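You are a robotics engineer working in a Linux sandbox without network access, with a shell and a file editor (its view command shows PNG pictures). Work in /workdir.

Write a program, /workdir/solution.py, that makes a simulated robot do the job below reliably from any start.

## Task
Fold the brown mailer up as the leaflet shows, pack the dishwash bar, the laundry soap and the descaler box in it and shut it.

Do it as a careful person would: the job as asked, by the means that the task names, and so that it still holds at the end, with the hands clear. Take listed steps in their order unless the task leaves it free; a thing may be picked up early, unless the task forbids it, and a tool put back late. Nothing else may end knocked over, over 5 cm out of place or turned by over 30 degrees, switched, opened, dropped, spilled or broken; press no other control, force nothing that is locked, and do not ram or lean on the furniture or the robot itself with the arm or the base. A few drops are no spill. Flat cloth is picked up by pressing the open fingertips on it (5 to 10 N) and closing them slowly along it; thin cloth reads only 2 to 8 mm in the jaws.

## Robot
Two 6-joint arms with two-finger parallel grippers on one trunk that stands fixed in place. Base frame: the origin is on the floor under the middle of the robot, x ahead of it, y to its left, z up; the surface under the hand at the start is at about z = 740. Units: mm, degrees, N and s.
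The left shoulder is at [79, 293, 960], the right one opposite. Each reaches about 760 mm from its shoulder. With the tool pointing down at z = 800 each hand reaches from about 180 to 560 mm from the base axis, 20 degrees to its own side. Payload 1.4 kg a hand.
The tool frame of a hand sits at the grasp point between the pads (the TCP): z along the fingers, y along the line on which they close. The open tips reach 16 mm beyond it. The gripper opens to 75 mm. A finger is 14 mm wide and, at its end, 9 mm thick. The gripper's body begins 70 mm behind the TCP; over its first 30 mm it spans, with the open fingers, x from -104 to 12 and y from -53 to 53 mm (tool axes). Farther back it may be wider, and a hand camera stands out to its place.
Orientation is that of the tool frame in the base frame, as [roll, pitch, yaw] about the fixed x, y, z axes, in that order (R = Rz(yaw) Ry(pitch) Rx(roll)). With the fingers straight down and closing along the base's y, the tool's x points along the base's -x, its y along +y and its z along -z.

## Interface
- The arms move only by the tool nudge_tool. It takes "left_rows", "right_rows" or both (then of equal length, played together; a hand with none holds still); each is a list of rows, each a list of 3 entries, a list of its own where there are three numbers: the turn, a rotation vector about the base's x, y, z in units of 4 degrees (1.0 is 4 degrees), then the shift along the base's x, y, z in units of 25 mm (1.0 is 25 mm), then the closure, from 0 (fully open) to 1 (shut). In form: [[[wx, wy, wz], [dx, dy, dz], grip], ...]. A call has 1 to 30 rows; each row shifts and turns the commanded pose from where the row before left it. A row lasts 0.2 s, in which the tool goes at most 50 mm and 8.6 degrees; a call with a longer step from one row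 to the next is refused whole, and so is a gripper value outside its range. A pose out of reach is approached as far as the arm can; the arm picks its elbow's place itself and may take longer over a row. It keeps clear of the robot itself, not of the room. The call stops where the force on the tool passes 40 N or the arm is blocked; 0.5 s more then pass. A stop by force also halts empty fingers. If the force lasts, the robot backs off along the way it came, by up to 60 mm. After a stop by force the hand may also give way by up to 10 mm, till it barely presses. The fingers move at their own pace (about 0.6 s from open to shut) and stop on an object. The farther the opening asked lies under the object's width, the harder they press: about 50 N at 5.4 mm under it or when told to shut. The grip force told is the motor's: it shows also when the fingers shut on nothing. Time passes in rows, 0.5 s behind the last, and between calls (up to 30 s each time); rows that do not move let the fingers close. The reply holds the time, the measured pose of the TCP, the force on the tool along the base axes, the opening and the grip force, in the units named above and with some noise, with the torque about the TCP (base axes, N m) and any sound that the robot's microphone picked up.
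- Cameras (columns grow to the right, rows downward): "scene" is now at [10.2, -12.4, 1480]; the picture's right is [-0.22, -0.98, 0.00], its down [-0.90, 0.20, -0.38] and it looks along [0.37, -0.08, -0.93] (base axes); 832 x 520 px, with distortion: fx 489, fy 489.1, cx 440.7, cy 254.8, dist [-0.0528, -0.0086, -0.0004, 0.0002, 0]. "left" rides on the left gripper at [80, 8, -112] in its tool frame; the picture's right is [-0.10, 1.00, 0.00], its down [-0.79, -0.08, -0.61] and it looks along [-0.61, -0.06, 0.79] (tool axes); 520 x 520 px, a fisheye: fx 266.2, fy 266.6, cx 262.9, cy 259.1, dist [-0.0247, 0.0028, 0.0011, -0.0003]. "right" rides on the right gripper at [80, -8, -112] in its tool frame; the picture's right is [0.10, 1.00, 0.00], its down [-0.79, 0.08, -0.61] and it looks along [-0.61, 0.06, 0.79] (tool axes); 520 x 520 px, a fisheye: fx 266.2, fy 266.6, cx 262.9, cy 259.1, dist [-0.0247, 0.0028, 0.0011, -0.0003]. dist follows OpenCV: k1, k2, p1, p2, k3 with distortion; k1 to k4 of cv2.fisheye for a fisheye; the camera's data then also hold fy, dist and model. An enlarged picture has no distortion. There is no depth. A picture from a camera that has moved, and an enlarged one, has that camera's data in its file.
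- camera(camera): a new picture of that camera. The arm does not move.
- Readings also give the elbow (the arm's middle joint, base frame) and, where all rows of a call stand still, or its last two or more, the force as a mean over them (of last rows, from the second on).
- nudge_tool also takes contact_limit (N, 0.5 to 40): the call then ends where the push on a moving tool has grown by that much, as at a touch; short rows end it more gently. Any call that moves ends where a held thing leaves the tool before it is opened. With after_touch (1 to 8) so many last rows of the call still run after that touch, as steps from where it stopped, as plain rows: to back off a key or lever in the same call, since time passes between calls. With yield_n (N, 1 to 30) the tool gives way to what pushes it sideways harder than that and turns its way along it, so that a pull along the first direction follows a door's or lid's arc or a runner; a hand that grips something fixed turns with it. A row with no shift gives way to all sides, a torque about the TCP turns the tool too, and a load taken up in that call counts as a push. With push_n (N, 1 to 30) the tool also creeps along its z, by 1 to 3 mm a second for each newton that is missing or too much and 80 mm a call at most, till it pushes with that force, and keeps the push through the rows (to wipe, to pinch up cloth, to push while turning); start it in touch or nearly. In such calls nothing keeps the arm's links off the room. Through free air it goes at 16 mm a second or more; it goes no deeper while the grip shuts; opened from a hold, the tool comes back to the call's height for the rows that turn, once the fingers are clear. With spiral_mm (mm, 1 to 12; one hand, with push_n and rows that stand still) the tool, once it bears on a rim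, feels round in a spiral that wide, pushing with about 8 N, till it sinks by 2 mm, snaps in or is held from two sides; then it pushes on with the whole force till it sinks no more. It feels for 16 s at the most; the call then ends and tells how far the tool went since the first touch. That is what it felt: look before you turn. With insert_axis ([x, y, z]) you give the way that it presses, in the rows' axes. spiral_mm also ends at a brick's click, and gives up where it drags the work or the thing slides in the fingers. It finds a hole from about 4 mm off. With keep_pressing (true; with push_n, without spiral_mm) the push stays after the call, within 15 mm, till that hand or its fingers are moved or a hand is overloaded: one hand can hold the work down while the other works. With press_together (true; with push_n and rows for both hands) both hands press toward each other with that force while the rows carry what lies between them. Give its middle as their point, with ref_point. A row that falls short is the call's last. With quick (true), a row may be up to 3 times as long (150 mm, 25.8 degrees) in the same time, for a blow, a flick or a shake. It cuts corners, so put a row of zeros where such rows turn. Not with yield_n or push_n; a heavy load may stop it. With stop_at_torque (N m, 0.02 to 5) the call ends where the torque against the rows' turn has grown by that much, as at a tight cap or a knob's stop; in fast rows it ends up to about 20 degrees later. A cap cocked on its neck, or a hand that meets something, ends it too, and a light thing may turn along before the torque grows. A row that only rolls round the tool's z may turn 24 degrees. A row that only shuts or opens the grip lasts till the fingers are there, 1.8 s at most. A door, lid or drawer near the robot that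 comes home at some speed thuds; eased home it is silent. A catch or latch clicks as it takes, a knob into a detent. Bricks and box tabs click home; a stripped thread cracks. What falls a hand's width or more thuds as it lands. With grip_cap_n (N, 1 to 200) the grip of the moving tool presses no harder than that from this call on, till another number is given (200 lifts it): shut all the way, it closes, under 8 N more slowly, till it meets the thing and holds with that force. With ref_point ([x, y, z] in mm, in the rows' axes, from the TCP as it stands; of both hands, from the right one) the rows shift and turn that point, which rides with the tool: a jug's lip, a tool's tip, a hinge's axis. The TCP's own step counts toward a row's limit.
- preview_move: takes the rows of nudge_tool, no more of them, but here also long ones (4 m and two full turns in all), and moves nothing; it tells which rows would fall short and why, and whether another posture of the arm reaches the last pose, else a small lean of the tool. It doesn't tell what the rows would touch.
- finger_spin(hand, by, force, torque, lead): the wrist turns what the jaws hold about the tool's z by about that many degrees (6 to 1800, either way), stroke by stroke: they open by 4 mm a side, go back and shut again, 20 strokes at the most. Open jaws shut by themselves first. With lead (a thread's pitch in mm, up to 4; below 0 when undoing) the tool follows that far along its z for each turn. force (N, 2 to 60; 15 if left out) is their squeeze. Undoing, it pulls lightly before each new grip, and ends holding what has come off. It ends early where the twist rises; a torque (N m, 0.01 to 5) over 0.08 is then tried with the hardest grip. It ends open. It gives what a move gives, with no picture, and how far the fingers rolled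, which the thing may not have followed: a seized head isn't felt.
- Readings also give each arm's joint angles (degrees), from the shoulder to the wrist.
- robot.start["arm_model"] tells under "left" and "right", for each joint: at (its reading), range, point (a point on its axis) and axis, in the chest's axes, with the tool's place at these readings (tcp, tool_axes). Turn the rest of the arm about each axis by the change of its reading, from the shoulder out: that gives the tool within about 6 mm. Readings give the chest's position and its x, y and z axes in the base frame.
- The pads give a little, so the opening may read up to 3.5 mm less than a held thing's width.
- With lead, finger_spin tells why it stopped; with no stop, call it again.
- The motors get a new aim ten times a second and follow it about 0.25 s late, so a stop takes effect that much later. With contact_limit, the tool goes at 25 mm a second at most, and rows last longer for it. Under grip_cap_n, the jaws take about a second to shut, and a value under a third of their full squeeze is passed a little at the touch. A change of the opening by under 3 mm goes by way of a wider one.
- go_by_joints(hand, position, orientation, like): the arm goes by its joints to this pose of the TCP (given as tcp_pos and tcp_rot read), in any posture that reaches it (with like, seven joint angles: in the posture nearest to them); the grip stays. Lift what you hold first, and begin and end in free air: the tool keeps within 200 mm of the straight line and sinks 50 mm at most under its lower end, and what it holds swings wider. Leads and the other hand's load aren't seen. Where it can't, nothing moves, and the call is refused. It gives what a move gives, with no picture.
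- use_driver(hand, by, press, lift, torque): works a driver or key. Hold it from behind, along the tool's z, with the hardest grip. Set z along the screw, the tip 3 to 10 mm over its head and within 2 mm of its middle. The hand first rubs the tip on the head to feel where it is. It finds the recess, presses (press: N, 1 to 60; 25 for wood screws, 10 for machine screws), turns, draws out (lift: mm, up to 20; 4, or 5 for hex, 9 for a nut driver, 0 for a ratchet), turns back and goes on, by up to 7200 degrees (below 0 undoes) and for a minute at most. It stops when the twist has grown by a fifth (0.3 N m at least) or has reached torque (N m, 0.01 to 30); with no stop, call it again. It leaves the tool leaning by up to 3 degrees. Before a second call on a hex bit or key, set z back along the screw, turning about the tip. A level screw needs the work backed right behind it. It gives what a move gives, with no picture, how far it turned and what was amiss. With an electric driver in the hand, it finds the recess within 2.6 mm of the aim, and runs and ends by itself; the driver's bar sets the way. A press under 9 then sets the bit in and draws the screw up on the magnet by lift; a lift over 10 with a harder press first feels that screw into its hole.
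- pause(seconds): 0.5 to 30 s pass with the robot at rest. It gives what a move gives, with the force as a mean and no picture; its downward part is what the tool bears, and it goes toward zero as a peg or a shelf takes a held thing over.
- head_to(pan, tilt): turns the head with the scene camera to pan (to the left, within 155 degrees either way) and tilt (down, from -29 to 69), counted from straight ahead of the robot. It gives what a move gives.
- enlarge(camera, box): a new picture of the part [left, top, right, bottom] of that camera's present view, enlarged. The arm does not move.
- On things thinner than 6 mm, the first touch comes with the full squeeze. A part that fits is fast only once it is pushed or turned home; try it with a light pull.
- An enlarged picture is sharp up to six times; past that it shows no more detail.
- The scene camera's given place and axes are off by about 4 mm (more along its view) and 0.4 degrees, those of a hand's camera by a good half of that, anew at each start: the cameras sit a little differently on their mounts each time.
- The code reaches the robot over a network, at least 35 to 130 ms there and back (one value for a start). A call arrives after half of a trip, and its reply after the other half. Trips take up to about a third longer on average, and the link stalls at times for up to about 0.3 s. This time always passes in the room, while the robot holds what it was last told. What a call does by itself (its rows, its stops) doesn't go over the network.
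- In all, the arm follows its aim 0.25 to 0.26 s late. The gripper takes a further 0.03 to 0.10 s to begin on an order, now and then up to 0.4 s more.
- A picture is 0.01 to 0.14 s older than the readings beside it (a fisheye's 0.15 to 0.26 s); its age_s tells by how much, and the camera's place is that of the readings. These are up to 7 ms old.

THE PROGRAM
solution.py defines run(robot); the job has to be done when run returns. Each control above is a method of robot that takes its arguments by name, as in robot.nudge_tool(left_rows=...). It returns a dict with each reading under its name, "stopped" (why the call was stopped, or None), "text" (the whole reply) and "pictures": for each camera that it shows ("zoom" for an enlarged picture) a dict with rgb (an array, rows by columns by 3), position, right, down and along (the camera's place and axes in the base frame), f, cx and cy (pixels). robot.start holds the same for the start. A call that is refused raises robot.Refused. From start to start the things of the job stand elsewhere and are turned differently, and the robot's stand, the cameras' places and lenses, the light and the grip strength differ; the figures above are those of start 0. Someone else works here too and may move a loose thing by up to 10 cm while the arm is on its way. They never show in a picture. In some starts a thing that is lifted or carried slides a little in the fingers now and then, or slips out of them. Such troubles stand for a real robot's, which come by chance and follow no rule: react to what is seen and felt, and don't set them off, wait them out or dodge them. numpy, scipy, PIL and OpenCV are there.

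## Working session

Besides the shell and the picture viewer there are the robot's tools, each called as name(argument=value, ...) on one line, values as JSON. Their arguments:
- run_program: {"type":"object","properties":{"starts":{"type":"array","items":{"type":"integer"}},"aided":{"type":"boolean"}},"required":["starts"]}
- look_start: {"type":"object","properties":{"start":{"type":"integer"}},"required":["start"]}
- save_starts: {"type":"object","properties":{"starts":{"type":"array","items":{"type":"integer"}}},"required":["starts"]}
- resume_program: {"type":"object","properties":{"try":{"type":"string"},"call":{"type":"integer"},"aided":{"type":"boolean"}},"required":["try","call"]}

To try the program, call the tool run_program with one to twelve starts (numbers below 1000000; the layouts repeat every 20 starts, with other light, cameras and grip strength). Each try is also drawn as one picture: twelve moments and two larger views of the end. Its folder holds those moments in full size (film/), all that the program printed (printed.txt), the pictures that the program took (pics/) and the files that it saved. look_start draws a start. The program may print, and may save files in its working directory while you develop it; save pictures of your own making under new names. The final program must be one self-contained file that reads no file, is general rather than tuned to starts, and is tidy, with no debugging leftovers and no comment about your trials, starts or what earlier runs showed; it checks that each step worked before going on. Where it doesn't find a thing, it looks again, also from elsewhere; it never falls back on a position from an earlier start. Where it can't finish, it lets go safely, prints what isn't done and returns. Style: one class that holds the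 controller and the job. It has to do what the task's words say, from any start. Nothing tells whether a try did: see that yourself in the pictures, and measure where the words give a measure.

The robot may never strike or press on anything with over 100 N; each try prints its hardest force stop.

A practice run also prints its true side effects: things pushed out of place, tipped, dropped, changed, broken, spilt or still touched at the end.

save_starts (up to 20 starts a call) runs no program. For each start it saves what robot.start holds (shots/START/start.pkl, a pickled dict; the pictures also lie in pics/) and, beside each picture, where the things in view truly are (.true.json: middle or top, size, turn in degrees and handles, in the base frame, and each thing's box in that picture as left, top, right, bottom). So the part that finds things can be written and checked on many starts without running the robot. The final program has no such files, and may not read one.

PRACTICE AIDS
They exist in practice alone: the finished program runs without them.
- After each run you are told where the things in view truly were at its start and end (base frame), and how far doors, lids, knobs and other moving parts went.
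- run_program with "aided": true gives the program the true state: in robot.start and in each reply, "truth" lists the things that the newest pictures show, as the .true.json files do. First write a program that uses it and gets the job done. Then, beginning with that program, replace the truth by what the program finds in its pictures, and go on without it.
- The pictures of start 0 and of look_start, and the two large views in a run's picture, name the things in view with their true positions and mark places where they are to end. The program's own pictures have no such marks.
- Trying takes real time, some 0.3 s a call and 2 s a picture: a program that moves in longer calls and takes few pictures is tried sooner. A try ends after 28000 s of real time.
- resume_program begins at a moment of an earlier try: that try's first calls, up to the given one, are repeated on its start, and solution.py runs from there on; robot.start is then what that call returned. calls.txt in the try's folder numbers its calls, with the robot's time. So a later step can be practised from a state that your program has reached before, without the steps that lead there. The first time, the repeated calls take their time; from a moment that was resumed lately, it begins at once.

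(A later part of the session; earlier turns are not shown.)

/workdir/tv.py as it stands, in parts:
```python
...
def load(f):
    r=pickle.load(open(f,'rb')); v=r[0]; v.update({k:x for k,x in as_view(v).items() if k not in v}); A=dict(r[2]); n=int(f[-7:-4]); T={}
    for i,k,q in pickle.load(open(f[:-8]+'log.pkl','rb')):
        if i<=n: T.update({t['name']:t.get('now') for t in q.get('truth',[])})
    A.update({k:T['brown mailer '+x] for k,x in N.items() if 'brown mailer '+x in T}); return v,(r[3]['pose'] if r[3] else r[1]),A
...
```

run_program(starts=[0,1,2,3], aided=true)

```text
start 0: the program ran to its end; ended at 929 s after 638 calls; force stops 0; side effects: none; picture: runs/113_start0/film.png
truly, at the start (base frame, mm): brown mailer middle [272.0, -117.0, 741.0], turned -77.0 degrees; dishwash bar middle [530.0, 202.0, 752.0], turned 95.0 degrees; brown mailer inside top [276.0, -116.0, 743.0], turned -77.0 degrees; laundry soap middle [446.0, 189.0, 752.0], turned 98.0 degrees; descaler box middle [362.0, 177.0, 752.0], turned 102.0 degrees; brown mailer back wall middle [367.0, -94.0, 741.0], turned to -0.0 degrees (shut 90.0, open 0.0); picking tray middle [446.0, 189.0, 745.0], turned 98.0 degrees; shelf divider middle [360.0, 347.0, 775.0], turned 0.0 degrees; brown mailer left back ear middle [335.0, 37.0, 741.0], turned to 0.0 degrees (shut 90.0, open 0.0); shelf divider middle [310.0, 347.0, 775.0], turned 0.0 degrees; brown mailer left outer wall middle [240.0, 20.0, 741.0], turned to 0.0 degrees (shut 90.0, open 0.0); shelf divider middle [410.0, 347.0, 775.0], turned 0.0 degrees; brown mailer lid middle [461.0, -72.0, 741.0], turned to 0.0 degrees (shut 90.0, open 0.0); brown mailer front wall middle [177.0, -139.0, 741.0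], turned to 0.0 degrees (shut 90.0, open 0.0); brown mailer right back ear middle [397.0, -226.0, 741.0], turned to 0.0 degrees (shut 90.0, open 0.0); brown mailer left lid wing middle [435.0, 46.0, 741.0], turned to 0.0 degrees (shut 90.0, open 0.0)
truly, at the end (base frame, mm): brown mailer middle [333.0, -171.0, 741.0], turned -127.0 degrees; dishwash bar middle [365.0, -121.0, 751.0], turned -37.0 degrees; brown mailer inside top [336.0, -174.0, 743.0], turned -127.0 degrees; laundry soap middle [328.0, -178.0, 751.0], turned 142.0 degrees; descaler box middle [293.0, -227.0, 751.0], turned 147.0 degrees; bath cleaner card middle [196.0, 524.0, 778.0], turned -90.0 degrees; brown mailer right lid wing middle [293.0, -262.0, 860.0], turned to 89.9 degrees (shut 90.0, open 0.0); shelf divider middle [260.0, 347.0, 775.0], turned 0.0 degrees; shelf divider middle [310.0, 347.0, 775.0], turned 0.0 degrees; shelf divider middle [360.0, 347.0, 775.0], turned 0.0 degrees; shelf divider middle [410.0, 347.0, 775.0], turned 0.0 degrees; brown mailer right wall top middle [270.0, -255.0, 805.0], turned to 83.4 degrees (shut 90.0, open 0.0); divider holder middle [360.0, 347.0, 750.0], turned -90.0 degrees; brown mailer right outer wall middle [268.0, -257.0, 773.0], turned to 89.6 degrees (shut 90.0, open 0.0); shelf divider middle [460.0, 347.0, 775.0], turned 0.0 degrees; brown mailer right inner wall middle [272.0, -252.0, 774.0], turned to 95.9 degrees (shut 90.0, open 0.0)
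truly, parts that move: brown mailer back wall turns from 90 (shut) to 0 (open) degrees: -0 at the start, -0.1 to 145.5 on the way, 89.2 at the end; brown mailer left back ear turns from 90 (shut) to 0 (open) degrees: 0 at the start, -20.4 to 156.2 on the way, 89.6 at the end; brown mailer left outer wall turns from 90 (shut) to 0 (open) degrees: 0 at the start, 0 to 90.4 on the way, 89.6 at the end; brown mailer lid turns from 90 (shut) to 0 (open) degrees: 0 at the start, -123.3 to 73.5 on the way, 20 at the end; brown mailer front wall turns from 90 (shut) to 0 (open) degrees: 0 at the start, 0 to 145.3 on the way, 86.4 at the end; brown mailer right back ear turns from 90 (shut) to 0 (open) degrees: 0 at the start, -20.4 to 159.7 on the way, 89.6 at the end; brown mailer left lid wing turns from 90 (shut) to 0 (open) degrees: 0 at the start, 0 to 172 on the way, 94.3 at the end; brown mailer right inner wall turns from 90 (shut) to 0 (open) degrees: 0 at the start, -0.1 to 111.3 on the way, 95.9 at the end
[ready 29] [wr 101 95/94] [wl 126 96/95] [z 153 73/74 -68/-68] [start 185 26/26] [front 203 85/85] [lfe 225 91/92] [lbe 247 92/93] [rfe 292 94/95] [rbe 314 96/95 65/66 80/79] [stood 336 45/45 85/85] (stop 348 slid) (stop 350 slid) (stop 352 slid) ( 368 heard: click, click) [right 378 83/84 100/95] [second 399 39/80] (stop 413 slid) ( 426 heard: click, click) [left 432 82/80 100/99] [p1 459] [p2 484] (stop 494 slid) [p3 520] [lid 539 -3/-5] [tuck 565 66/-1] [arc 573] [in 585] [arc 602] [in 614] [tucked 623 78/22] (nofit 635 s) (nofit 636 s) (nofit 637 s) (nofit 638 s) GAVE UP the mailer is not seen as it should be

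start 1: the program ran to its end; ended at 607 s after 402 calls; force stops 3, the hardest at 44 N; side effects: none; picture: runs/113_start1/film.png
truly, at the start (base frame, mm): brown mailer middle [221.0, -178.0, 741.0], turned -94.0 degrees; dishwash bar middle [232.0, 182.0, 752.0], turned -95.0 degrees; brown mailer inside top [225.0, -179.0, 743.0], turned -94.0 degrees; laundry soap middle [317.0, 180.0, 752.0], turned -91.0 degrees; descaler box middle [402.0, 178.0, 752.0], turned -88.0 degrees; picking tray middle [317.0, 180.0, 745.0], turned -91.0 degrees; brown mailer left inner wall middle [235.0, 30.0, 741.0], turned to 0.0 degrees (shut 90.0, open 0.0); brown mailer left back ear middle [326.0, -50.0, 741.0], turned to 0.0 degrees (shut 90.0, open 0.0); brown mailer left wall top middle [233.0, -4.0, 741.0], turned to 0.0 degrees (shut 90.0, open 0.0); brown mailer back wall middle [319.0, -185.0, 741.0], turned to -0.0 degrees (shut 90.0, open 0.0); brown mailer left outer wall middle [230.0, -39.0, 741.0], turned to 0.0 degrees (shut 90.0, open 0.0); brown mailer left lid wing middle [425.0, -71.0, 741.0], turned to 0.0 degrees (shut 90.0, open 0.0); brown mailer lid middle [415.0, -191.0, 741.0], turned to -0.0 degrees (shut 90.0, open 0.0); brown mailer left front ear middle [133.0, -38.0, 741.0], turned to 0.0 degrees (shut 90.0, open 0.0); brown mailer front wall middle [124.0, -172.0, 741.0], turned to 0.0 degrees (shut 90.0, open 0.0); brown mailer tuck flap middle [508.0, -197.0, 741.0], turned to -0.0 degrees (shut 90.0, open 0.0)
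truly, at the end (base frame, mm): brown mailer middle [374.0, -137.0, 741.0], turned -107.0 degrees; dishwash bar middle [232.0, 182.0, 752.0], turned -95.0 degrees; brown mailer inside top [378.0, -139.0, 743.0], turned -107.0 degrees; laundry soap middle [317.0, 180.0, 752.0], turned -91.0 degrees; descaler box middle [402.0, 178.0, 752.0], turned -88.0 degrees; shelf divider middle [260.0, 397.0, 775.0], turned 0.0 degrees; shelf divider middle [310.0, 397.0, 775.0], turned 0.0 degrees; bath cleaner card middle [196.0, 574.0, 778.0], turned -90.0 degrees; shelf divider middle [360.0, 397.0, 775.0], turned 0.0 degrees; shelf divider middle [410.0, 397.0, 775.0], turned 0.0 degrees; divider holder middle [360.0, 397.0, 750.0], turned -90.0 degrees; brown mailer right wall top middle [329.0, -288.0, 786.0], turned to 40.3 degrees (shut 90.0, open 0.0); brown mailer right inner wall middle [336.0, -262.0, 803.0], turned to 72.4 degrees (shut 90.0, open 0.0); shelf divider middle [460.0, 397.0, 775.0], turned 0.0 degrees; brown mailer right outer wall middle [336.0, -264.0, 762.0], turned to 40.5 degrees (shut 90.0, open 0.0); brown mailer right back ear middle [387.0, -255.0, 779.0], turned to 82.7 degrees (shut 90.0, open 0.0)
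truly, parts that move: brown mailer left inner wall turns from 90 (shut) to 0 (open) degrees: 0 at the start, 0 to 0.1 on the way, 0.1 at the end; brown mailer left back ear turns from 90 (shut) to 0 (open) degrees: 0 at the start, -21 to 154.5 on the way, 89.1 at the end; brown mailer left wall top turns from 90 (shut) to 0 (open) degrees: 0 at the start, 0 to 0.3 on the way, 0.2 at the end; brown mailer back wall turns from 90 (shut) to 0 (open) degrees: -0 at the start, -0.1 to 145.5 on the way, 85.9 at the end; brown mailer left outer wall turns from 90 (shut) to 0 (open) degrees: 0 at the start, 0 to 6.8 on the way, 0.2 at the end; brown mailer left lid wing turns from 90 (shut) to 0 (open) degrees: 0 at the start, 0 to 172 on the way, 94.8 at the end; brown mailer lid turns from 90 (shut) to 0 (open) degrees: -0 at the start, -122.9 to 0.1 on the way, -73.7 at the end; brown mailer left front ear turns from 90 (shut) to 0 (open) degrees: 0 at the start, -27.1 to 156.2 on the way, 87.9 at the end
[ready 29] [wr 81 95/94] [wl 106 95/95] [z 133 72/73 -69/-69] [start 165 27/27] [front 183 86/86] [lfe 205 92/93] [lbe 227 90/91] [rfe 249 91/91] [rbe 271 93/93 67/67 81/81] [stood 293 44/45 87/86] (stop 305 slid) (stop 307 slid) (stop 309 slid) (stop 318 slid) 
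 335 right ! the tabs of the right wall do not click
(stop 354 row 2 (right hand): the force on the to) 
 354 right ! the right hand was stopped on its way
(stop 374 row 2 (right hand): the force on the to) 
 374 right ! the right hand was stopped on its way
(stop 393 row 2 (right hand): the force on the to) 
 393 right ! the right hand was stopped on its way
GAVE UP the right hand was stopped on its way

start 2: the program ran to its end; ended at 495 s after 335 calls; force stops 0; side effects: none; picture: runs/113_start2/film.png
truly, at the start (base frame, mm): brown mailer middle [325.0, -84.0, 741.0], turned -100.0 degrees; dishwash bar middle [571.0, 236.0, 752.0], turned 91.0 degrees; brown mailer inside top [329.0, -85.0, 743.0], turned -100.0 degrees; laundry soap middle [486.0, 230.0, 752.0], turned 94.0 degrees; descaler box middle [402.0, 225.0, 752.0], turned 97.0 degrees; brown mailer front wall middle [229.0, -67.0, 741.0], turned to 0.0 degrees (shut 90.0, open 0.0); brown mailer back wall middle [421.0, -102.0, 741.0], turned to -0.0 degrees (shut 90.0, open 0.0); brown mailer left inner wall middle [361.0, 122.0, 741.0], turned to 0.0 degrees (shut 90.0, open 0.0); shelf divider middle [360.0, 397.0, 775.0], turned 0.0 degrees; brown mailer right outer wall middle [300.0, -222.0, 741.0], turned to 0.0 degrees (shut 90.0, open 0.0); brown mailer left outer wall middle [349.0, 53.0, 741.0], turned to 0.0 degrees (shut 90.0, open 0.0); brown mailer left wall top middle [355.0, 88.0, 741.0], turned to 0.0 degrees (shut 90.0, open 0.0); shelf divider middle [410.0, 397.0, 775.0], turned 0.0 degrees; picking tray middle [486.0, 230.0, 745.0], turned 94.0 degrees; brown mailer right front ear middle [206.0, -200.0, 741.0], turned to -0.0 degrees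 (shut 90.0, open 0.0); brown mailer right back ear middle [397.0, -234.0, 741.0], turned to 0.0 degrees (shut 90.0, open 0.0)
truly, at the end (base frame, mm): brown mailer middle [342.0, -93.0, 741.0], turned -102.0 degrees; dishwash bar middle [571.0, 236.0, 752.0], turned 91.0 degrees; brown mailer inside top [346.0, -93.0, 743.0], turned -102.0 degrees; laundry soap middle [486.0, 231.0, 752.0], turned 94.0 degrees; descaler box middle [402.0, 225.0, 752.0], turned 97.0 degrees; bath cleaner card middle [296.0, 574.0, 778.0], turned -90.0 degrees; shelf divider middle [360.0, 397.0, 775.0], turned 0.0 degrees; shelf divider middle [410.0, 397.0, 775.0], turned 0.0 degrees; floor wash card middle [296.0, 686.0, 778.0], turned -90.0 degrees; shelf divider middle [460.0, 397.0, 775.0], turned 0.0 degrees; brown mailer right inner wall middle [298.0, -297.0, 742.0], turned to -0.1 degrees (shut 90.0, open 0.0); divider holder middle [460.0, 397.0, 750.0], turned -90.0 degrees; brown mailer right wall top middle [305.0, -263.0, 742.0], turned to -0.1 degrees (shut 90.0, open 0.0); shelf divider middle [510.0, 397.0, 775.0], turned 0.0 degrees; card holder middle [295.0, 742.0, 750.0], turned -90.0 degrees; brown mailer right outer wall middle [312.0, -229.0, 742.0], turned to 0.1 degrees (shut 90.0, open 0.0)
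truly, parts that move: brown mailer front wall turns from 90 (shut) to 0 (open) degrees: 0 at the start, 0 to 147 on the way, 82.3 at the end; brown mailer back wall turns from 90 (shut) to 0 (open) degrees: -0 at the start, -0.1 to 145.8 on the way, 69.7 at the end; brown mailer left inner wall turns from 90 (shut) to 0 (open) degrees: 0 at the start, 0 to 0.2 on the way, 0.2 at the end; brown mailer right outer wall turns from 90 (shut) to 0 (open) degrees: 0 at the start, 0 to 0.6 on the way, 0.1 at the end; brown mailer left outer wall turns from 90 (shut) to 0 (open) degrees: 0 at the start, 0 to 6.4 on the way, 0 at the end; brown mailer left wall top turns from 90 (shut) to 0 (open) degrees: 0 at the start, 0 to 0.4 on the way, 0.2 at the end; brown mailer right front ear turns from 90 (shut) to 0 (open) degrees: -0 at the start, -27.9 to 154.9 on the way, 91.9 at the end; brown mailer right back ear turns from 90 (shut) to 0 (open) degrees: 0 at the start, -22 to 156.4 on the way, 92.8 at the end
[ready 29] [wr 79 95/95] [wl 104 94/94] [z 131 73/74 -70/-70] [start 164 26/26] [front 183 87/86] [lfe 205 94/95] [lbe 227 94/94] [rfe 249 91/92] [rbe 271 93/93 68/68 82/82] (SHORT 278 right (row 3: the arm would meet the robot's body; short by 8.0 mm and 0.0 degrees)) 
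 278 stood ! the right hand was stopped on its way
(SHORT 294 right (row 3: the arm would meet the robot's body; short by 9.0 mm and 0.0 degrees)) 
 294 stood ! the right hand was stopped on its way
(SHORT 310 right (row 3: the arm would meet the robot's body; short by 11.0 mm and 0.0 degrees)) 
 310 stood ! the right hand was stopped on its way
(SHORT 326 right (row 3: the arm would meet the robot's body; short by 14.0 mm and 0.0 degrees)) 
 326 stood ! the right hand was stopped on its way
GAVE UP the right hand was stopped on its way

start 3: the program ran to its end; ended at 960 s after 621 calls; force stops 0; side effects: none; picture: runs/113_start3/film.png
truly, at the start (base frame, mm): brown mailer middle [286.0, -107.0, 741.0], turned -83.0 degrees; dishwash bar middle [458.0, 279.0, 752.0], turned 86.0 degrees; brown mailer inside top [290.0, -107.0, 743.0], turned -83.0 degrees; laundry soap middle [373.0, 280.0, 752.0], turned 89.0 degrees; descaler box middle [288.0, 281.0, 752.0], turned 93.0 degrees; brown mailer back wall middle [384.0, -96.0, 741.0], turned to -0.0 degrees (shut 90.0, open 0.0); brown mailer left back ear middle [367.0, 38.0, 741.0], turned to 0.0 degrees (shut 90.0, open 0.0); brown mailer left outer wall middle [270.0, 32.0, 741.0], turned to 0.0 degrees (shut 90.0, open 0.0); brown mailer front wall middle [189.0, -119.0, 741.0], turned to 0.0 degrees (shut 90.0, open 0.0); picking tray middle [373.0, 280.0, 745.0], turned 89.0 degrees; brown mailer lid middle [480.0, -85.0, 741.0], turned to 0.0 degrees (shut 90.0, open 0.0); brown mailer left wall top middle [266.0, 66.0, 741.0], turned to 0.0 degrees (shut 90.0, open 0.0); brown mailer right back ear middle [398.0, -230.0, 741.0], turned to 0.0 degrees (shut 90.0,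 open 0.0); brown mailer right outer wall middle [302.0, -246.0, 741.0], turned to 0.0 degrees (shut 90.0, open 0.0); brown mailer left lid wing middle [467.0, 35.0, 741.0], turned to 0.0 degrees (shut 90.0, open 0.0); brown mailer left front ear middle [175.0, 16.0, 741.0], turned to -0.0 degrees (shut 90.0, open 0.0)
truly, at the end (base frame, mm): brown mailer middle [347.0, -87.0, 741.0], turned -114.0 degrees; dishwash bar middle [366.0, -33.0, 751.0], turned -24.0 degrees; brown mailer inside top [350.0, -88.0, 743.0], turned -114.0 degrees; laundry soap middle [350.0, -82.0, 751.0], turned -23.0 degrees; descaler box middle [333.0, -126.0, 751.0], turned -23.0 degrees; shelf divider middle [260.0, 447.0, 775.0], turned 0.0 degrees; shelf divider middle [310.0, 447.0, 775.0], turned 0.0 degrees; shelf divider middle [360.0, 447.0, 775.0], turned 0.0 degrees; shelf divider middle [410.0, 447.0, 775.0], turned 0.0 degrees; divider holder middle [360.0, 447.0, 750.0], turned -90.0 degrees; shelf divider middle [460.0, 447.0, 775.0], turned 0.0 degrees; picking tray middle [375.0, 280.0, 745.0], turned 89.0 degrees; brown mailer right wall top middle [305.0, -183.0, 805.0], turned to 80.4 degrees (shut 90.0, open 0.0); brown mailer right outer wall middle [303.0, -186.0, 773.0], turned to 89.6 degrees (shut 90.0, open 0.0); brown mailer right inner wall middle [306.0, -180.0, 775.0], turned to 98.9 degrees (shut 90.0, open 0.0); brown mailer right lid wing middle [310.0, -174.0, 779.0], turned to 95.7 degrees (shut 90.0, open 0.0)
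truly, parts that move: brown mailer back wall turns from 90 (shut) to 0 (open) degrees: -0 at the start, -0.1 to 145.4 on the way, 89.8 at the end; brown mailer left back ear turns from 90 (shut) to 0 (open) degrees: 0 at the start, -21 to 157.7 on the way, 89.6 at the end; brown mailer left outer wall turns from 90 (shut) to 0 (open) degrees: 0 at the start, 0 to 90.5 on the way, 89.6 at the end; brown mailer front wall turns from 90 (shut) to 0 (open) degrees: 0 at the start, 0 to 145.9 on the way, 86.1 at the end; brown mailer lid turns from 90 (shut) to 0 (open) degrees: 0 at the start, -122.8 to 91.6 on the way, 91.6 at the end; brown mailer left wall top turns from 90 (shut) to 0 (open) degrees: 0 at the start, 0 to 99 on the way, 86.6 at the end; brown mailer right back ear turns from 90 (shut) to 0 (open) degrees: 0 at the start, -21 to 156.1 on the way, 89.6 at the end; brown mailer right outer wall turns from 90 (shut) to 0 (open) degrees: 0 at the start, 0 to 90.5 on the way, 89.6 at the end
[ready 29] [wr 82 96/96] [wl 107 94/94] [z 134 72/74 -70/-71] [start 166 26/26] [front 184 86/86] [lfe 206 89/90] [lbe 228 93/93] [rfe 273 93/92] [rbe 295 93/93 66/67 78/78] [stood 317 39/41 86/86] (stop 330 slid) 
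 335 right ! the right wall does not close
( 367 heard: click, click) [right 377 77/79 85/100] [second 398 42/44] (stop 411 slid) ( 425 heard: click, click) [left 431 82/87 100/93] [p1 457] [p2 482] [p3 507] [lid 525 -14/-5] [tuck 551 68/-1] [arc 559] [in 570] [tucked 579 77/77] [shut 621 92/92]
```

```bash
cd /workdir && cat > nt.py <<'E'
import sys,glob,re
run=sorted(glob.glob(f'runs/{sys.argv[1]}*start{sys.argv[2]}'))[0]; a,b=int(sys.argv[3]),int(sys.argv[4]); pat=sys.argv[5] if len(sys.argv)>5 else '.'
for l in open(run+'/notes.txt'):
    m=re.search(r'\d+',re.sub(r'^MARK \w+','',l))
    if m and a<=int(m[0])<=b and re.search(pat,l):
        if l.startswith('  look') and pat=='.': l=' '.join(l.split()[:7])+'\n'
        print(l[:230],end='')
E
python3 nt.py 113 0 560 625; echo; python3 nt.py 113 0 619 625 look; python3 nt.py 113 3 571 621 'look|shut|free|off'| cut -c1-150
```

```text
look 565 scene 512 0.77 M 326,-65,-113
inspect 565 seen/true {'lid': (1, -4)}
MARK tuck 565 bw=89 lbe=90 low=90 l=-4 fw=86 rbe=90 llw=94 riw=96 rwt=83 rfe=90 row=90 rlw=90 tf=68 lwt=80 liw=99 lfe=90 M=(325,-67,-113,0)
look 567 left 438 0.79 M 326,-65,-113
568 on l:0,51,213 lag0,1,2 F1,3,1 w0.0 tf=73
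569 follow [0. 1. 2.] l:-1,25,200 lag0,3,1 F1,1,3 w0.0 l=6 tf=83
570 follow [ 0. -0.  1.] l:-1,4,190 lag0,2,0 F1,1,3 w0.0 l=15 tf=84
571 follow [ 0. -1. -0.] l:-1,-14,178 lag0,2,0 F1,1,2 w0.0 l=24
572 follow [ 0. -0. -1.] l:-1,-32,163 lag-1,1,0 F2,1,3 w0.0 l=34
573 follow [0. 3. 0.] l:-3,-49,143 lag-2,-4,-2 F1,1,2 w0.0 l=45
MARK arc 573 bw=89 lbe=90 low=90 l=45 fw=86 rbe=90 llw=94 riw=96 rwt=83 rfe=90 row=90 rlw=90 tf=84 lwt=80 liw=99 lfe=90 M=(325,-67,-113,0)
577 stop r:2,78,2 lag-8,10,5 F1,1,9 w0.0 
578 follow [ 0.  1. -1.] l:-3,-48,134 lag-3,-6,0 F0,-3,4 w0.0 l=47 tf=95 M=(326,-67,-113,0)
579 follow [0. 2. 0.] l:-3,-49,121 lag-4,-9,-2 F-1,-4,4 w0.0 l=52 tf=106
580 follow [0. 4. 2.] l:-3,-52,107 lag-5,-14,-5 F2,-6,4 w0.0 l=59 tf=115
581 follow [0. 3. 3.] l:-3,-52,106 lag-4,-16,-7 F-2,-7,3 w0.0 l=60 tf=116
582 follow [0. 2. 0.] l:-3,-50,109 lag-4,-17,-6 F-2,-7,3 w0.0 l=59 tf=117
583 follow [0. 2. 0.] l:-3,-52,98 lag-5,-19,-7 F3,-6,5 w0.0 l=64 tf=122
584 follow [0. 2. 1.] l:-3,-56,87 lag-5,-21,-8 F-2,-10,4 w0.0 l=69 tf=120
585 follow [0. 2. 0.] l:-3,-58,79 lag-5,-22,-8 F-2,-7,4 w0.0 l=73 tf=117
MARK in 585 bw=89 lbe=90 low=90 l=73 fw=86 rbe=90 llw=94 riw=96 rwt=83 rfe=90 row=90 rlw=90 tf=117 lwt=80 liw=99 lfe=90 M=(326,-67,-113,0)
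586 off l:-2,-77,86 lag-2,-1,-1 F1,1,0 w0.0 l=64 tf=87
look 592 scene 396 0.69 M 323,-66,-114
look 593 scene 508 0.94 M 324,-66,-114
look 594 scene 410 0.72 M 323,-66,-114
look 596 left 326 0.76 M 323,-66,-114
597 on l:1,-7,193 lag1,0,4 F2,1,1 w0.0 l=18 tf=75 M=(323,-68,-114,0)
598 follow [-0.  2.  0.] l:1,-19,179 lag2,0,1 F2,2,1 w0.0 l=24 tf=81
599 follow [-0.  0. -0.] l:1,-27,171 lag2,0,1 F1,0,2 w0.0 l=28 tf=84
600 follow [-0. -1. -1.] l:1,-34,162 lag1,0,2 F1,0,2 w0.0 l=33 tf=85
601 follow [-0.  0. -1.] l:1,-42,152 lag1,-2,2 F1,0,1 w0.0 l=38 tf=87
602 follow [-0.  0. -2.] l:0,-49,143 lag0,-2,4 F1,0,2 w0.0 l=43 tf=89
MARK arc 602 bw=89 lbe=90 low=90 l=43 fw=86 rbe=90 llw=94 riw=96 rwt=83 rfe=90 row=90 rlw=90 tf=89 lwt=80 liw=99 lfe=90 M=(323,-68,-114,0)
606 stop r:-2,80,2 lag-12,12,5 F0,2,11 w0.0 tf=88
607 follow [-0. -2. -6.] l:1,-48,136 lag0,-3,5 F1,-1,3 w0.0 l=46 tf=93 M=(325,-69,-114,0)
608 follow [-0. -1. -3.] l:0,-48,133 lag0,-3,5 F0,-2,3 w0.0 l=47 tf=96
609 follow [-0. -0. -0.] l:0,-49,131 lag0,-3,4 F0,-3,2 w0.0 l=48 tf=97
610 follow [-0.  1.  1.] l:0,-51,118 lag-1,-6,2 F-1,-4,3 w0.0 l=53 tf=106
611 follow [-0.  2.  0.] l:0,-53,106 lag-2,-10,1 F0,-3,3 w0.0 l=58 tf=112
612 follow [-0.  2.  1.] l:0,-55,95 lag-2,-12,-1 F0,-3,4 w0.0 l=64 tf=115
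613 follow [-0.  2.  2.] l:0,-57,83 lag-2,-13,-2 F0,-4,4 w0.0 l=70
614 follow [-0.  1.  1.] l:0,-59,75 lag-2,-14,-3 F0,-5,4 w0.0 l=74 tf=114
MARK in 614 bw=89 lbe=90 low=90 l=74 fw=86 rbe=90 llw=94 riw=96 rwt=83 rfe=90 row=90 rlw=90 tf=114 lwt=80 liw=99 lfe=90 M=(325,-69,-114,0)
615 off l:0,-81,86 lag0,-3,1 F2,3,-1 w0.0 l=73 tf=97 M=(325,-68,-114,0)
look 621 scene 359 0.58 M 323,-66,-115
look 622 scene 432 0.77 M 324,-65,-115
look 623 scene 350 0.57 M 323,-66,-115
inspect 623 seen/true {'back': (67, 89), 'lid': (78, 22), 'right outer': (98, 90)}
MARK tucked 623 bw=89 lbe=90 low=90 l=22 fw=86 rbe=90 llw=94 riw=96 rwt=83 rfe=90 row=90 rlw=90 tf=70 lwt=80 liw=99 lfe=90 M=(322,-68,-115,0)
624 over l:-4,18,144 lag-4,3,0 F-1,-3,0 w0.0 l=31 tf=82 M=(333,-171,-127,0)
625 shut l:-5,-5,128 lag-1,5,1 F-1,-2,-1 w0.0 l=22 tf=71

  look 621 scene 359 0.58 M 323,-66,-115 rw=84 lw=98 b=67 l=78 lbe=80 rbe=92 f=86 lfe=87 rfe=98 ro=95 rt=91 ri=100 lo=92 lt=86 li=99 t=99
  look 622 scene 432 0.77 M 324,-65,-115 rw=84 lw=98 b=67 l=78 lbe=80 rbe=92 f=87 lfe=87 rfe=98 ro=95 rt=92 ri=100 lo=92 lt=86 li=99 t=99
  look 623 scene 350 0.57 M 323,-66,-115 rw=87 lw=97 b=67 l=78 lbe=79 rbe=92 f=86 lfe=87 rfe=98 ro=98 rt=91 ri=100 lo=92 lt=86 li=99 t=99
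571 off l:-1,-86,72 lag-1,-2,0 F2,1,0 w0.0 l=77 tf=98 M=(351,-87,-113,0)
  look 577 scene 314 0.65 M 341,-92,-114 rw=95 lw=83 b=91 l=73 lbe=94 rbe=86 f=82 lfe=84 rfe=87 ro=99 rt=68 ri=85 lo=90 lt=89 li=98 t=95
  look 578 scene 420 0.85 M 343,-92,-114 rw=95 lw=83 b=93 l=75 lbe=94 rbe=86 f=82 lfe=84 rfe=87 ro=99 rt=68 ri=85 lo=90 lt=89 li=98 t=95
  look 579 scene 320 0.61 M 342,-91,-114 rw=95 lw=83 b=91 l=77 lbe=94 rbe=84 f=85 lfe=85 rfe=95 ro=97 rt=68 ri=85 lo=91 lt=90 li=98 t=98
581 shut l:-4,-51,95 lag0,1,3 F1,1,2 w0.0 l=78 tf=97
582 shut l:-4,-53,85 lag0,0,3 F1,1,4 w0.0 l=82 tf=95
583 shut l:-5,-53,82 lag-2,0,11 F0,-2,20 w0.0 
584 shut l:-7,-55,75 lag-4,-4,15 F-2,-6,30 w0.0 rlw=96
586 shut l:-5,-52,82 lag-2,-1,5 F-1,-3,11 w0.0 rlw=100
587 free l:-5,-52,108 lag0,0,-2 F0,-1,-2 w0.0 
  look 591 scene 317 0.62 M 342,-90,-114 rw=95 lw=83 b=91 l=83 lbe=93 rbe=83 f=86 lfe=86 rfe=97 ro=97 rt=68 ri=85 lo=92 lt=91 li=98 t=97
  look 592 scene 445 0.86 M 344,-92,-114 rw=95 lw=83 b=92 l=83 lbe=93 rbe=84 f=84 lfe=86 rfe=97 ro=94 rt=68 ri=85 lo=91 lt=91 li=98 t=97
  look 593 scene 312 0.60 M 342,-90,-114 rw=95 lw=83 b=91 l=83 lbe=93 rbe=84 f=85 lfe=86 rfe=99 ro=97 rt=68 ri=86 lo=92 lt=91 li=98 t=97
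595 shut l:-4,-52,93 lag0,0,-1 F-2,-3,1 w0.0 
596 shut l:-4,-53,84 lag0,-1,1 F1,2,6 w0.0 
597 shut l:-5,-53,80 lag-2,-1,8 F-1,-4,20 w0.0 
598 shut l:-6,-55,74 lag-3,-4,13 F-2,-8,31 w0.0 l=84 rlw=101
600 shut l:-5,-52,78 lag-2,-2,5 F0,-1,8 w0.0 l=86 rlw=108 tf=92
601 free l:-6,-54,108 lag-1,-2,-2 F0,-1,-2 w0.0 l=85 tf=93
  look 605 scene 311 0.59 M 343,-90,-114 rw=95 lw=83 b=90 l=86 lbe=91 rbe=83 f=86 lfe=86 rfe=101 ro=97 rt=67 ri=86 lo=92 lt=92 li=98 t=97
  look 606 scene 478 0.88 M 344,-91,-114 rw=95 lw=83 b=91 l=86 lbe=91 rbe=83 f=84 lfe=86 rfe=100 ro=94 rt=67 ri=86 lo=92 lt=92 li=98 t=97
  look 607 scene 300 0.63 M 344,-89,-114 rw=95 lw=83 b=91 l=85 lbe=89 rbe=82 f=88 lfe=89 rfe=95 ro=95 rt=67 ri=86 lo=94 lt=92 li=98 t=95
609 shut l:-5,-52,95 lag-1,0,2 F1,2,0 w0.0 
610 shut l:-5,-53,85 lag-1,0,3 F0,0,0 w0.0 
611 shut l:-4,-53,77 lag-1,0,6 F0,-1,10 w0.0 l=86 rlw=109 tf=92
612 shut l:-6,-53,74 lag-3,-2,13 F-1,-5,25 w0.0 rlw=110
614 shut l:-5,-52,66 lag-2,-1,1 F1,0,3 w0.0 l=92 rlw=96 tf=88
615 free l:-5,-53,106 lag0,0,0 F-1,1,-1 w0.0 
  look 619 scene 328 0.60 M 343,-91,-114 rw=95 lw=83 b=90 l=92 lbe=91 rbe=84 f=85 lfe=86 rfe=98 ro=98 rt=67 ri=85 lo=92 lt=93 li=98 t=93
  look 620 scene 466 0.92 M 344,-91,-114 rw=95 lw=83 b=91 l=92 lbe=91 rbe=83 f=84 lfe=86 rfe=98 ro=95 rt=66 ri=85 lo=94 lt=93 li=98 t=93
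  look 621 scene 326 0.59 M 343,-91,-114 rw=95 lw=83 b=90 l=92 lbe=92 rbe=84 f=85 lfe=85 rfe=99 ro=98 rt=66 ri=85 lo=91 lt=96 li=98 t=95
MARK shut 621 bw=90 lbe=90 low=90 fw=86 l=92 lwt=87 rbe=90 row=90 llw=89 lfe=90 riw=99 rwt=80 rlw=96 tf=88 rfe=90 liw=93 M=(347,-87,-114,0)
```

```bash
cd /workdir && cat > tmp/pr.py <<'E'
import pickle,sys,glob,numpy as np
# true product places in the mailer's frame whenever they change
run=sorted(glob.glob(f'runs/{sys.argv[1]}*start{sys.argv[2]}'))[0]; last={}; M=None
for i,k,r in pickle.load(open(run+'/log.pkl','rb')):
    T={t['name']:t for t in r.get('truth',[])}; M=T.get('brown mailer',M)
    for n in('descaler box','laundry soap','dishwash bar'):
        if n in T and M:
            a=np.radians(M['yaw']); d=np.array(T[n]['centre'])-[*M['centre'][:2],740]; p=np.array([d[0]*np.cos(a)+d[1]*np.sin(a),d[1]*np.cos(a)-d[0]*np.sin(a),d[2]])
            if abs(p[0])<110 and abs(p[1])<70 and p[2]<30 and np.abs(p-last.get(n,999)).max()>2: print(i,n[:4],p.round().astype(int),round((T[n]['yaw']-M['yaw'])%180),end=' | '); last[n]=p
print()
E
python3 tmp/pr.py 113 3; python3 tmp/pr.py 113 0; python3 nt.py 113 3 432 507 'down|lies|took|follow' | cut -c1-110; python3 nt.py 113 1 293 336 | cut -c1-170
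```

```text
446 desc [59  0 22] 91 | 447 desc [58 -1 15] 91 | 450 desc [51 -1 11] 87 | 472 laun [-6 -1 13] 90 | 474 desc [61  0 11] 89 | 474 laun [ 4  0 11] 90 | 475 desc [66  0 11] 90 | 497 dish [-54  -2  21] 90 | 498 dish [-55  -3  15] 90 | 500 laun [ 9  0 11] 90 | 500 dish [-56  -3  11] 89 | 586 desc [62  1 11] 91 | 599 desc [58  2 11] 91 | 600 desc [54  2 11] 91 | 612 laun [ 5  0 11] 91 | 613 desc [47  2 11] 92 | 613 laun [-1  0 11] 92 | 614 desc [41  3 11] 91 | 614 laun [-6  1 11] 91 | 
447 desc [57  0 23] 90 | 448 desc [57  0 15] 90 | 450 desc [58  3 11] 90 | 474 laun [-7  0 18] 90 | 475 laun [-7  0 11] 90 | 476 desc [61  2 11] 92 | 476 laun [ 5  1 11] 90 | 477 desc [69  5 11] 95 | 510 dish [-57  -5  27] 91 | 511 dish [-57  -5  17] 91 | 513 laun [ 9  1 11] 89 | 513 dish [-58  -6  11] 90 | 529 desc [69  2 11] 94 | 584 dish [-58  -4  11] 90 | 
440 took l:-303,-210,6 lag3,-1,-1 F0,0,2 w48.8 
445 follow [ 1. -1.  0.] l:57,-2,71 lag-1,1,0 F-1,-1,0 w48.8 
449 down l:56,-2,13 lag-2,1,0 F0,-1,2 w48.8 
454 lies (array([52.6,  1.4, 12. ]), np.float64(268.7798141415555)) M=(346,-86,-113,0)
466 took l:-351,-120,5 lag-1,1,-1 F0,0,0 w44.3 
471 follow [ 2. -1.  0.] l:-7,-2,68 lag-2,1,0 F0,1,0 w44.3 
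474 down l:6,-2,15 lag-3,1,0 F-2,-2,1 w44.3 
479 lies (array([ 3.4,  0.4, 12. ]), np.float64(270.2782123840601)) 
491 took l:-384,-41,9 lag0,1,2 F0,-1,1 w47.4 
496 follow [-0.  0. -0.] l:-56,-3,74 lag0,0,3 F0,-1,0 w47.4 
499 down l:-56,-3,17 lag0,0,0 F-1,1,-2 w47.4 
504 lies (array([-58.2,  -2.6,  12. ]), np.float64(271.06735425388126)) 
look 293 scene 614 0.86 M 359,-150,-99
MARK stood 293 lbe=84 bw=70 llw=95 l=-68 lfe=88 fw=86 tf=-1 riw=1 rwt=1 rbe=92 row=45 rlw=89 rfe=91 M=(355,-152,-100,0)
look 295 left 480 0.86 M 359,-150,-99
297 grasp l:-107,41,50 lag2,0,2 F-1,-1,0 w1.6 lbe=90 M=(356,-151,-100,0)
298 held l:-106,20,35 lag15,22,18 F2,4,13 w1.6 bw=92 M=(358,-152,-99,0)
look 300 right 480 0.75 M 359,-147,-99
302 b165 r:90,-22,74 lag0,1,1 F2,0,4 w65.1 low=1 riw=13 rwt=64 row=90
303 w r:89,-21,62 lag-7,2,4 F-1,0,3 w58.2 riw=20 rwt=69
304 w66 r:87,-23,61 lag8,0,-3 F6,-1,2 w40.2 riw=30 M=(357,-149,-99,0)
STOP 305 stopped in row 1 (right hand): the held thing left the tool; the commanded pose is now the measured one
306 w62 r:91,-25,59 lag4,-1,-1 F2,-2,2 w30.3 lbe=91 riw=40 M=(357,-147,-100,0)
STOP 307 stopped in row 2 (right hand): the held thing left the tool; the commanded pose is now the measured one
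308 w55 r:92,-25,55 lag4,-1,1 F4,0,8 w26.0 bw=91 riw=56 rwt=70 M=(357,-148,-100,0)
STOP 309 stopped in row 2 (right hand): the held thing left the tool; the commanded pose is now the measured one
310 w46 r:94,-25,47 lag6,-3,0 F5,0,8 w23.6 riw=80 rwt=68 row=88 M=(357,-148,-101,0)
311 w30 r:92,-23,32 lag9,-5,0 F5,-2,4 w23.3 riw=92 row=89
312 w14 r:90,-20,17 lag9,-3,0 F4,-1,4 w26.7 riw=95 rwt=66
313 pinch r:101,-18,16 lag2,2,0 F-4,0,0 w8.4 riw=113 rwt=67 rbe=90 row=90 rfe=90 M=(358,-149,-100,0)
314 up r:108,-12,50 lag6,6,-3 F1,-1,-7 w11.4 low=7 riw=112 rwt=64 M=(362,-159,-98,7)
316 shut r:107,-17,52 lag6,1,-1 F1,0,0 w8.1 low=3 riw=120 rwt=59 M=(359,-158,-99,3)
317 wrung r:108,-22,53 lag10,-11,7 F11,-2,9 w16.6 lbe=92 low=4 riw=119 rwt=60 M=(358,-156,-100,4)
STOP 318 stopped in row 4 (right hand): the held thing left the tool; the commanded pose is now the measured one
321 shut r:106,-19,52 lag7,-1,-2 F-1,2,1 w8.9 lbe=89 low=1 rwt=56 M=(358,-154,-100,0)
322 wrung r:107,-20,52 lag10,-9,8 F8,-1,8 w14.6 lbe=90 riw=120 rwt=60 M=(358,-154,-100,1)
325 shut r:106,-18,52 lag7,0,-2 F-1,0,-1 w8.9 lbe=89 rwt=55 M=(359,-154,-99,0)
326 wrung r:107,-20,52 lag10,-9,7 F8,-1,9 w13.6 rwt=60 M=(359,-154,-100,0)
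329 shut r:105,-19,53 lag4,-1,0 F3,1,2 w7.7 riw=124 rwt=55 M=(359,-154,-99,0)
330 wrung r:107,-20,52 lag9,-9,7 F7,-1,9 w13.4 riw=120 rwt=59
333 shut r:106,-19,52 lag7,-1,-2 F0,-4,0 w8.6 riw=121 rwt=54
334 wrung r:107,-21,52 lag9,-10,7 F8,-2,8 w14.0 riw=120 rwt=60 M=(359,-153,-99,0)
335 ! the tabs of the ri l:-104,24,34 lag14,24,16 F0,0,12 w1.6 r:104,-19,53 lag1,-1,0 F-1,3,1 w18.7 riw=105 rwt=54 row=89
```

```bash
cd /workdir && python3 nt.py 113 0 336 370 '^[0-9M]' | cut -c1-140; python3 nt.py 113 3 317 370 '^[0-9M]' | cut -c1-140;  python3 nt.py 113 0 399 427 '^[0-9M]' | cut -c1-140
```

```text
MARK stood 336 bw=70 lbe=85 l=-68 fw=85 rbe=95 llw=95 riw=1 rwt=1 rfe=95 row=45 rlw=90 tf=-1 lfe=88 M=(350,-155,-100,0)
340 grasp l:-106,42,52 lag2,0,3 F3,3,2 w1.7 lbe=90 M=(351,-156,-100,0)
341 held l:-107,18,37 lag14,21,18 F-1,2,13 w1.7 bw=92 lbe=88 M=(350,-157,-99,0)
345 b165 r:92,-24,74 lag1,-1,1 F1,0,3 w65.1 riw=14 rwt=64 row=90 M=(350,-156,-99,0)
346 w r:93,-23,60 lag-3,0,2 F0,0,3 w58.2 riw=17 rwt=78 row=86
347 w66 r:90,-24,61 lag11,-1,-3 F5,2,-3 w41.2 lbe=89 riw=26 rwt=75 row=88
349 w62 r:94,-26,58 lag7,-2,-2 F6,0,4 w30.5 lbe=90 riw=36 rwt=76 row=89 M=(349,-155,-99,0)
351 w55 r:94,-26,53 lag6,-3,-2 F2,1,3 w24.3 riw=48 rwt=86 rfe=92 row=90 M=(349,-155,-100,0)
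353 w46 r:95,-25,45 lag8,-3,-2 F1,1,4 w20.6 riw=61 rwt=92 rfe=91 M=(350,-155,-100,0)
354 w30 r:94,-24,32 lag11,-5,0 F4,-2,7 w22.2 rbe=94 riw=68 rwt=93
355 w14 r:91,-22,18 lag10,-5,1 F3,0,5 w27.8 riw=66
356 pinch r:101,-22,17 lag2,-2,2 F0,1,13 w8.9 rbe=90 riw=111 rwt=69 rfe=90 M=(350,-154,-100,0)
357 up r:101,-24,52 lag0,-2,-1 F0,0,-1 w11.7 bw=91 low=1 riw=104 rwt=70
359 shut r:102,-23,52 lag1,-1,-1 F2,-2,0 w8.3 riw=111 rwt=69
360 wrung r:103,-23,51 lag6,-9,6 F7,0,6 w14.2 riw=110 rwt=70
363 shut r:101,-24,53 lag2,-2,-1 F-2,2,0 w9.8 riw=109 rwt=69
364 wrung r:103,-24,52 lag7,-9,7 F4,0,10 w14.1 riw=108 rwt=72
367 shut r:101,-22,53 lag3,0,-1 F0,1,0 w10.2 riw=105 rwt=75
368 wrung r:103,-23,51 lag6,-8,7 F7,-1,7 w14.3 riw=96 rwt=84
MARK stood 317 bw=72 lbe=86 fw=86 l=-69 rbe=93 row=41 llw=93 lfe=88 riw=1 rwt=8 rlw=90 tf=-1 rfe=92 M=(364,-73,-101,0)
321 grasp l:-107,41,52 lag1,-1,3 F2,2,1 w1.7 lbe=90 l=-68 M=(364,-72,-101,0)
322 held l:-106,19,37 lag13,27,19 F-2,1,12 w1.7 bw=92 M=(363,-71,-101,0)
326 b165 r:91,-21,74 lag0,2,2 F1,1,3 w65.4 row=90 riw=13 rwt=65
327 w r:92,-21,62 lag-5,3,4 F0,-1,5 w57.7 row=87 rwt=81
328 w66 r:92,-22,60 lag14,-2,-4 F6,-1,-1 w40.7 row=89 riw=26 rwt=76 M=(362,-71,-101,0)
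329 w62 r:95,-24,59 lag9,-3,-2 F3,2,5 w30.7 bw=91 lbe=91 rbe=92 riw=38 M=(362,-68,-102,0)
331 w55 r:95,-25,54 lag8,-4,-1 F9,-3,10 w24.6 lbe=92 row=90 riw=45 rwt=86 M=(361,-68,-102,0)
332 w46 r:95,-24,47 lag10,-5,-1 F6,-2,8 w21.8 rbe=93 riw=58 rwt=92 M=(361,-67,-102,0)
333 w30 r:94,-22,34 lag14,-6,0 F4,0,6 w23.9 riw=66
334 w14 r:90,-21,18 lag14,-5,0 F3,0,2 w31.3 riw=62 rwt=95
335 pinch r:99,-21,18 lag1,-2,2 F7,3,2 w14.3 rbe=91 riw=102 rwt=72 rfe=90 M=(362,-66,-102,0)
335 ! the right wall doe l:-103,24,36 lag10,28,18 F-3,-1,20 w1.7 r:99,-21,18 lag1,-2,2 F7,3,2 w14.3 
350 grasp l:-103,27,38 lag0,1,1 F0,-2,1 w2.5 bw=90 lbe=94 l=-69 rbe=90 llw=83 riw=103 rwt=75 M=(363,-66,-102,0)
351 held l:-104,24,38 lag5,11,11 F0,6,16 w2.5 bw=91 lbe=93 low=1 l=-65 M=(362,-66,-102,2)
355 b165 r:88,-24,73 lag-3,-1,1 F1,-1,1 w65.5 l=-64 rwt=76 M=(361,-66,-102,2)
356 w r:95,-24,59 lag-2,0,1 F0,1,1 w58.4 rwt=77
357 w66 r:87,-24,60 lag8,-4,-4 F3,2,0 w40.8 M=(360,-64,-102,1)
358 w62 r:91,-26,58 lag5,-5,-3 F2,1,2 w30.0 lbe=94 M=(358,-62,-102,1)
359 w55 r:92,-25,53 lag4,-4,-2 F2,-3,1 w26.6 M=(357,-61,-102,1)
360 w46 r:92,-24,46 lag6,-5,-2 F6,-3,2 w22.9 llw=84 M=(356,-60,-102,0)
361 w30 r:90,-22,32 lag11,-6,-1 F4,0,1 w24.4 
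362 w14 r:88,-20,16 lag12,-5,-2 F2,-1,3 w27.8 riw=102 M=(355,-59,-102,0)
363 pinch r:101,-22,16 lag4,-3,0 F-6,2,6 w8.7 riw=104 rwt=76 M=(353,-61,-102,0)
364 up r:100,-23,53 lag-1,-1,0 F1,0,-1 w11.9 riw=103
366 shut r:101,-23,53 lag0,-1,0 F1,-1,1 w8.3 riw=104
367 wrung r:101,-24,53 lag5,-9,8 F7,-2,9 w10.6 llw=83 riw=99 rwt=82
MARK second 399 bw=91 lbe=90 low=80 l=-68 fw=85 rbe=90 llw=95 riw=96 rwt=84 rfe=90 row=90 rlw=90 tf=-1 lwt=1 liw=1 lfe=88 M=(346,-74,-112,0)
403 grasp r:106,-21,30 lag1,-1,-2 F0,-1,1 w8.7 l=-69 M=(346,-73,-112,0)
408 b165 l:-93,-22,76 lag-3,1,4 F-1,0,2 w65.0 low=90 lwt=60 liw=14 lfe=90
409 w l:-94,-22,62 lag3,2,5 F1,0,2 w58.2 low=86 lwt=79 liw=12
410 w66 l:-89,-23,62 lag-10,-1,-1 F-5,-3,2 w40.3 low=90 lwt=83 liw=9 M=(346,-74,-112,0)
411 w62 l:-93,-24,59 lag-7,0,0 F-3,2,4 w31.1 lbe=91 lwt=90 M=(345,-75,-112,0)
412 w55 l:-94,-24,57 lag-7,0,4 F-4,0,8 w26.7 fw=86 lwt=97 liw=13
414 w46 l:-94,-24,49 lag-8,-1,3 F-5,-2,8 w23.6 lbe=90 lwt=99 liw=39
415 w30 l:-94,-23,34 lag-12,-3,2 F-5,-2,2 w22.3 lwt=98 liw=60 M=(344,-76,-112,0)
416 w14 l:-92,-21,20 lag-12,-3,3 F-4,2,6 w25.9 liw=63 M=(344,-77,-112,0)
417 pinch l:-102,-21,19 lag-3,-1,3 F0,-2,6 w8.5 lwt=69 liw=111 M=(343,-78,-112,0)
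423 up l:-103,-23,54 lag-1,-2,1 F-1,-2,0 w11.8 llw=94 lwt=70 liw=107 M=(339,-72,-112,14)
425 shut l:-102,-23,54 lag0,-1,1 F0,0,1 w8.4 lwt=68 liw=112 M=(340,-76,-111,16)
426 wrung l:-76,-14,46 lag22,1,2 F-1,-1,13 w17.5 lwt=80 liw=100 M=(343,-111,-110,12)
```

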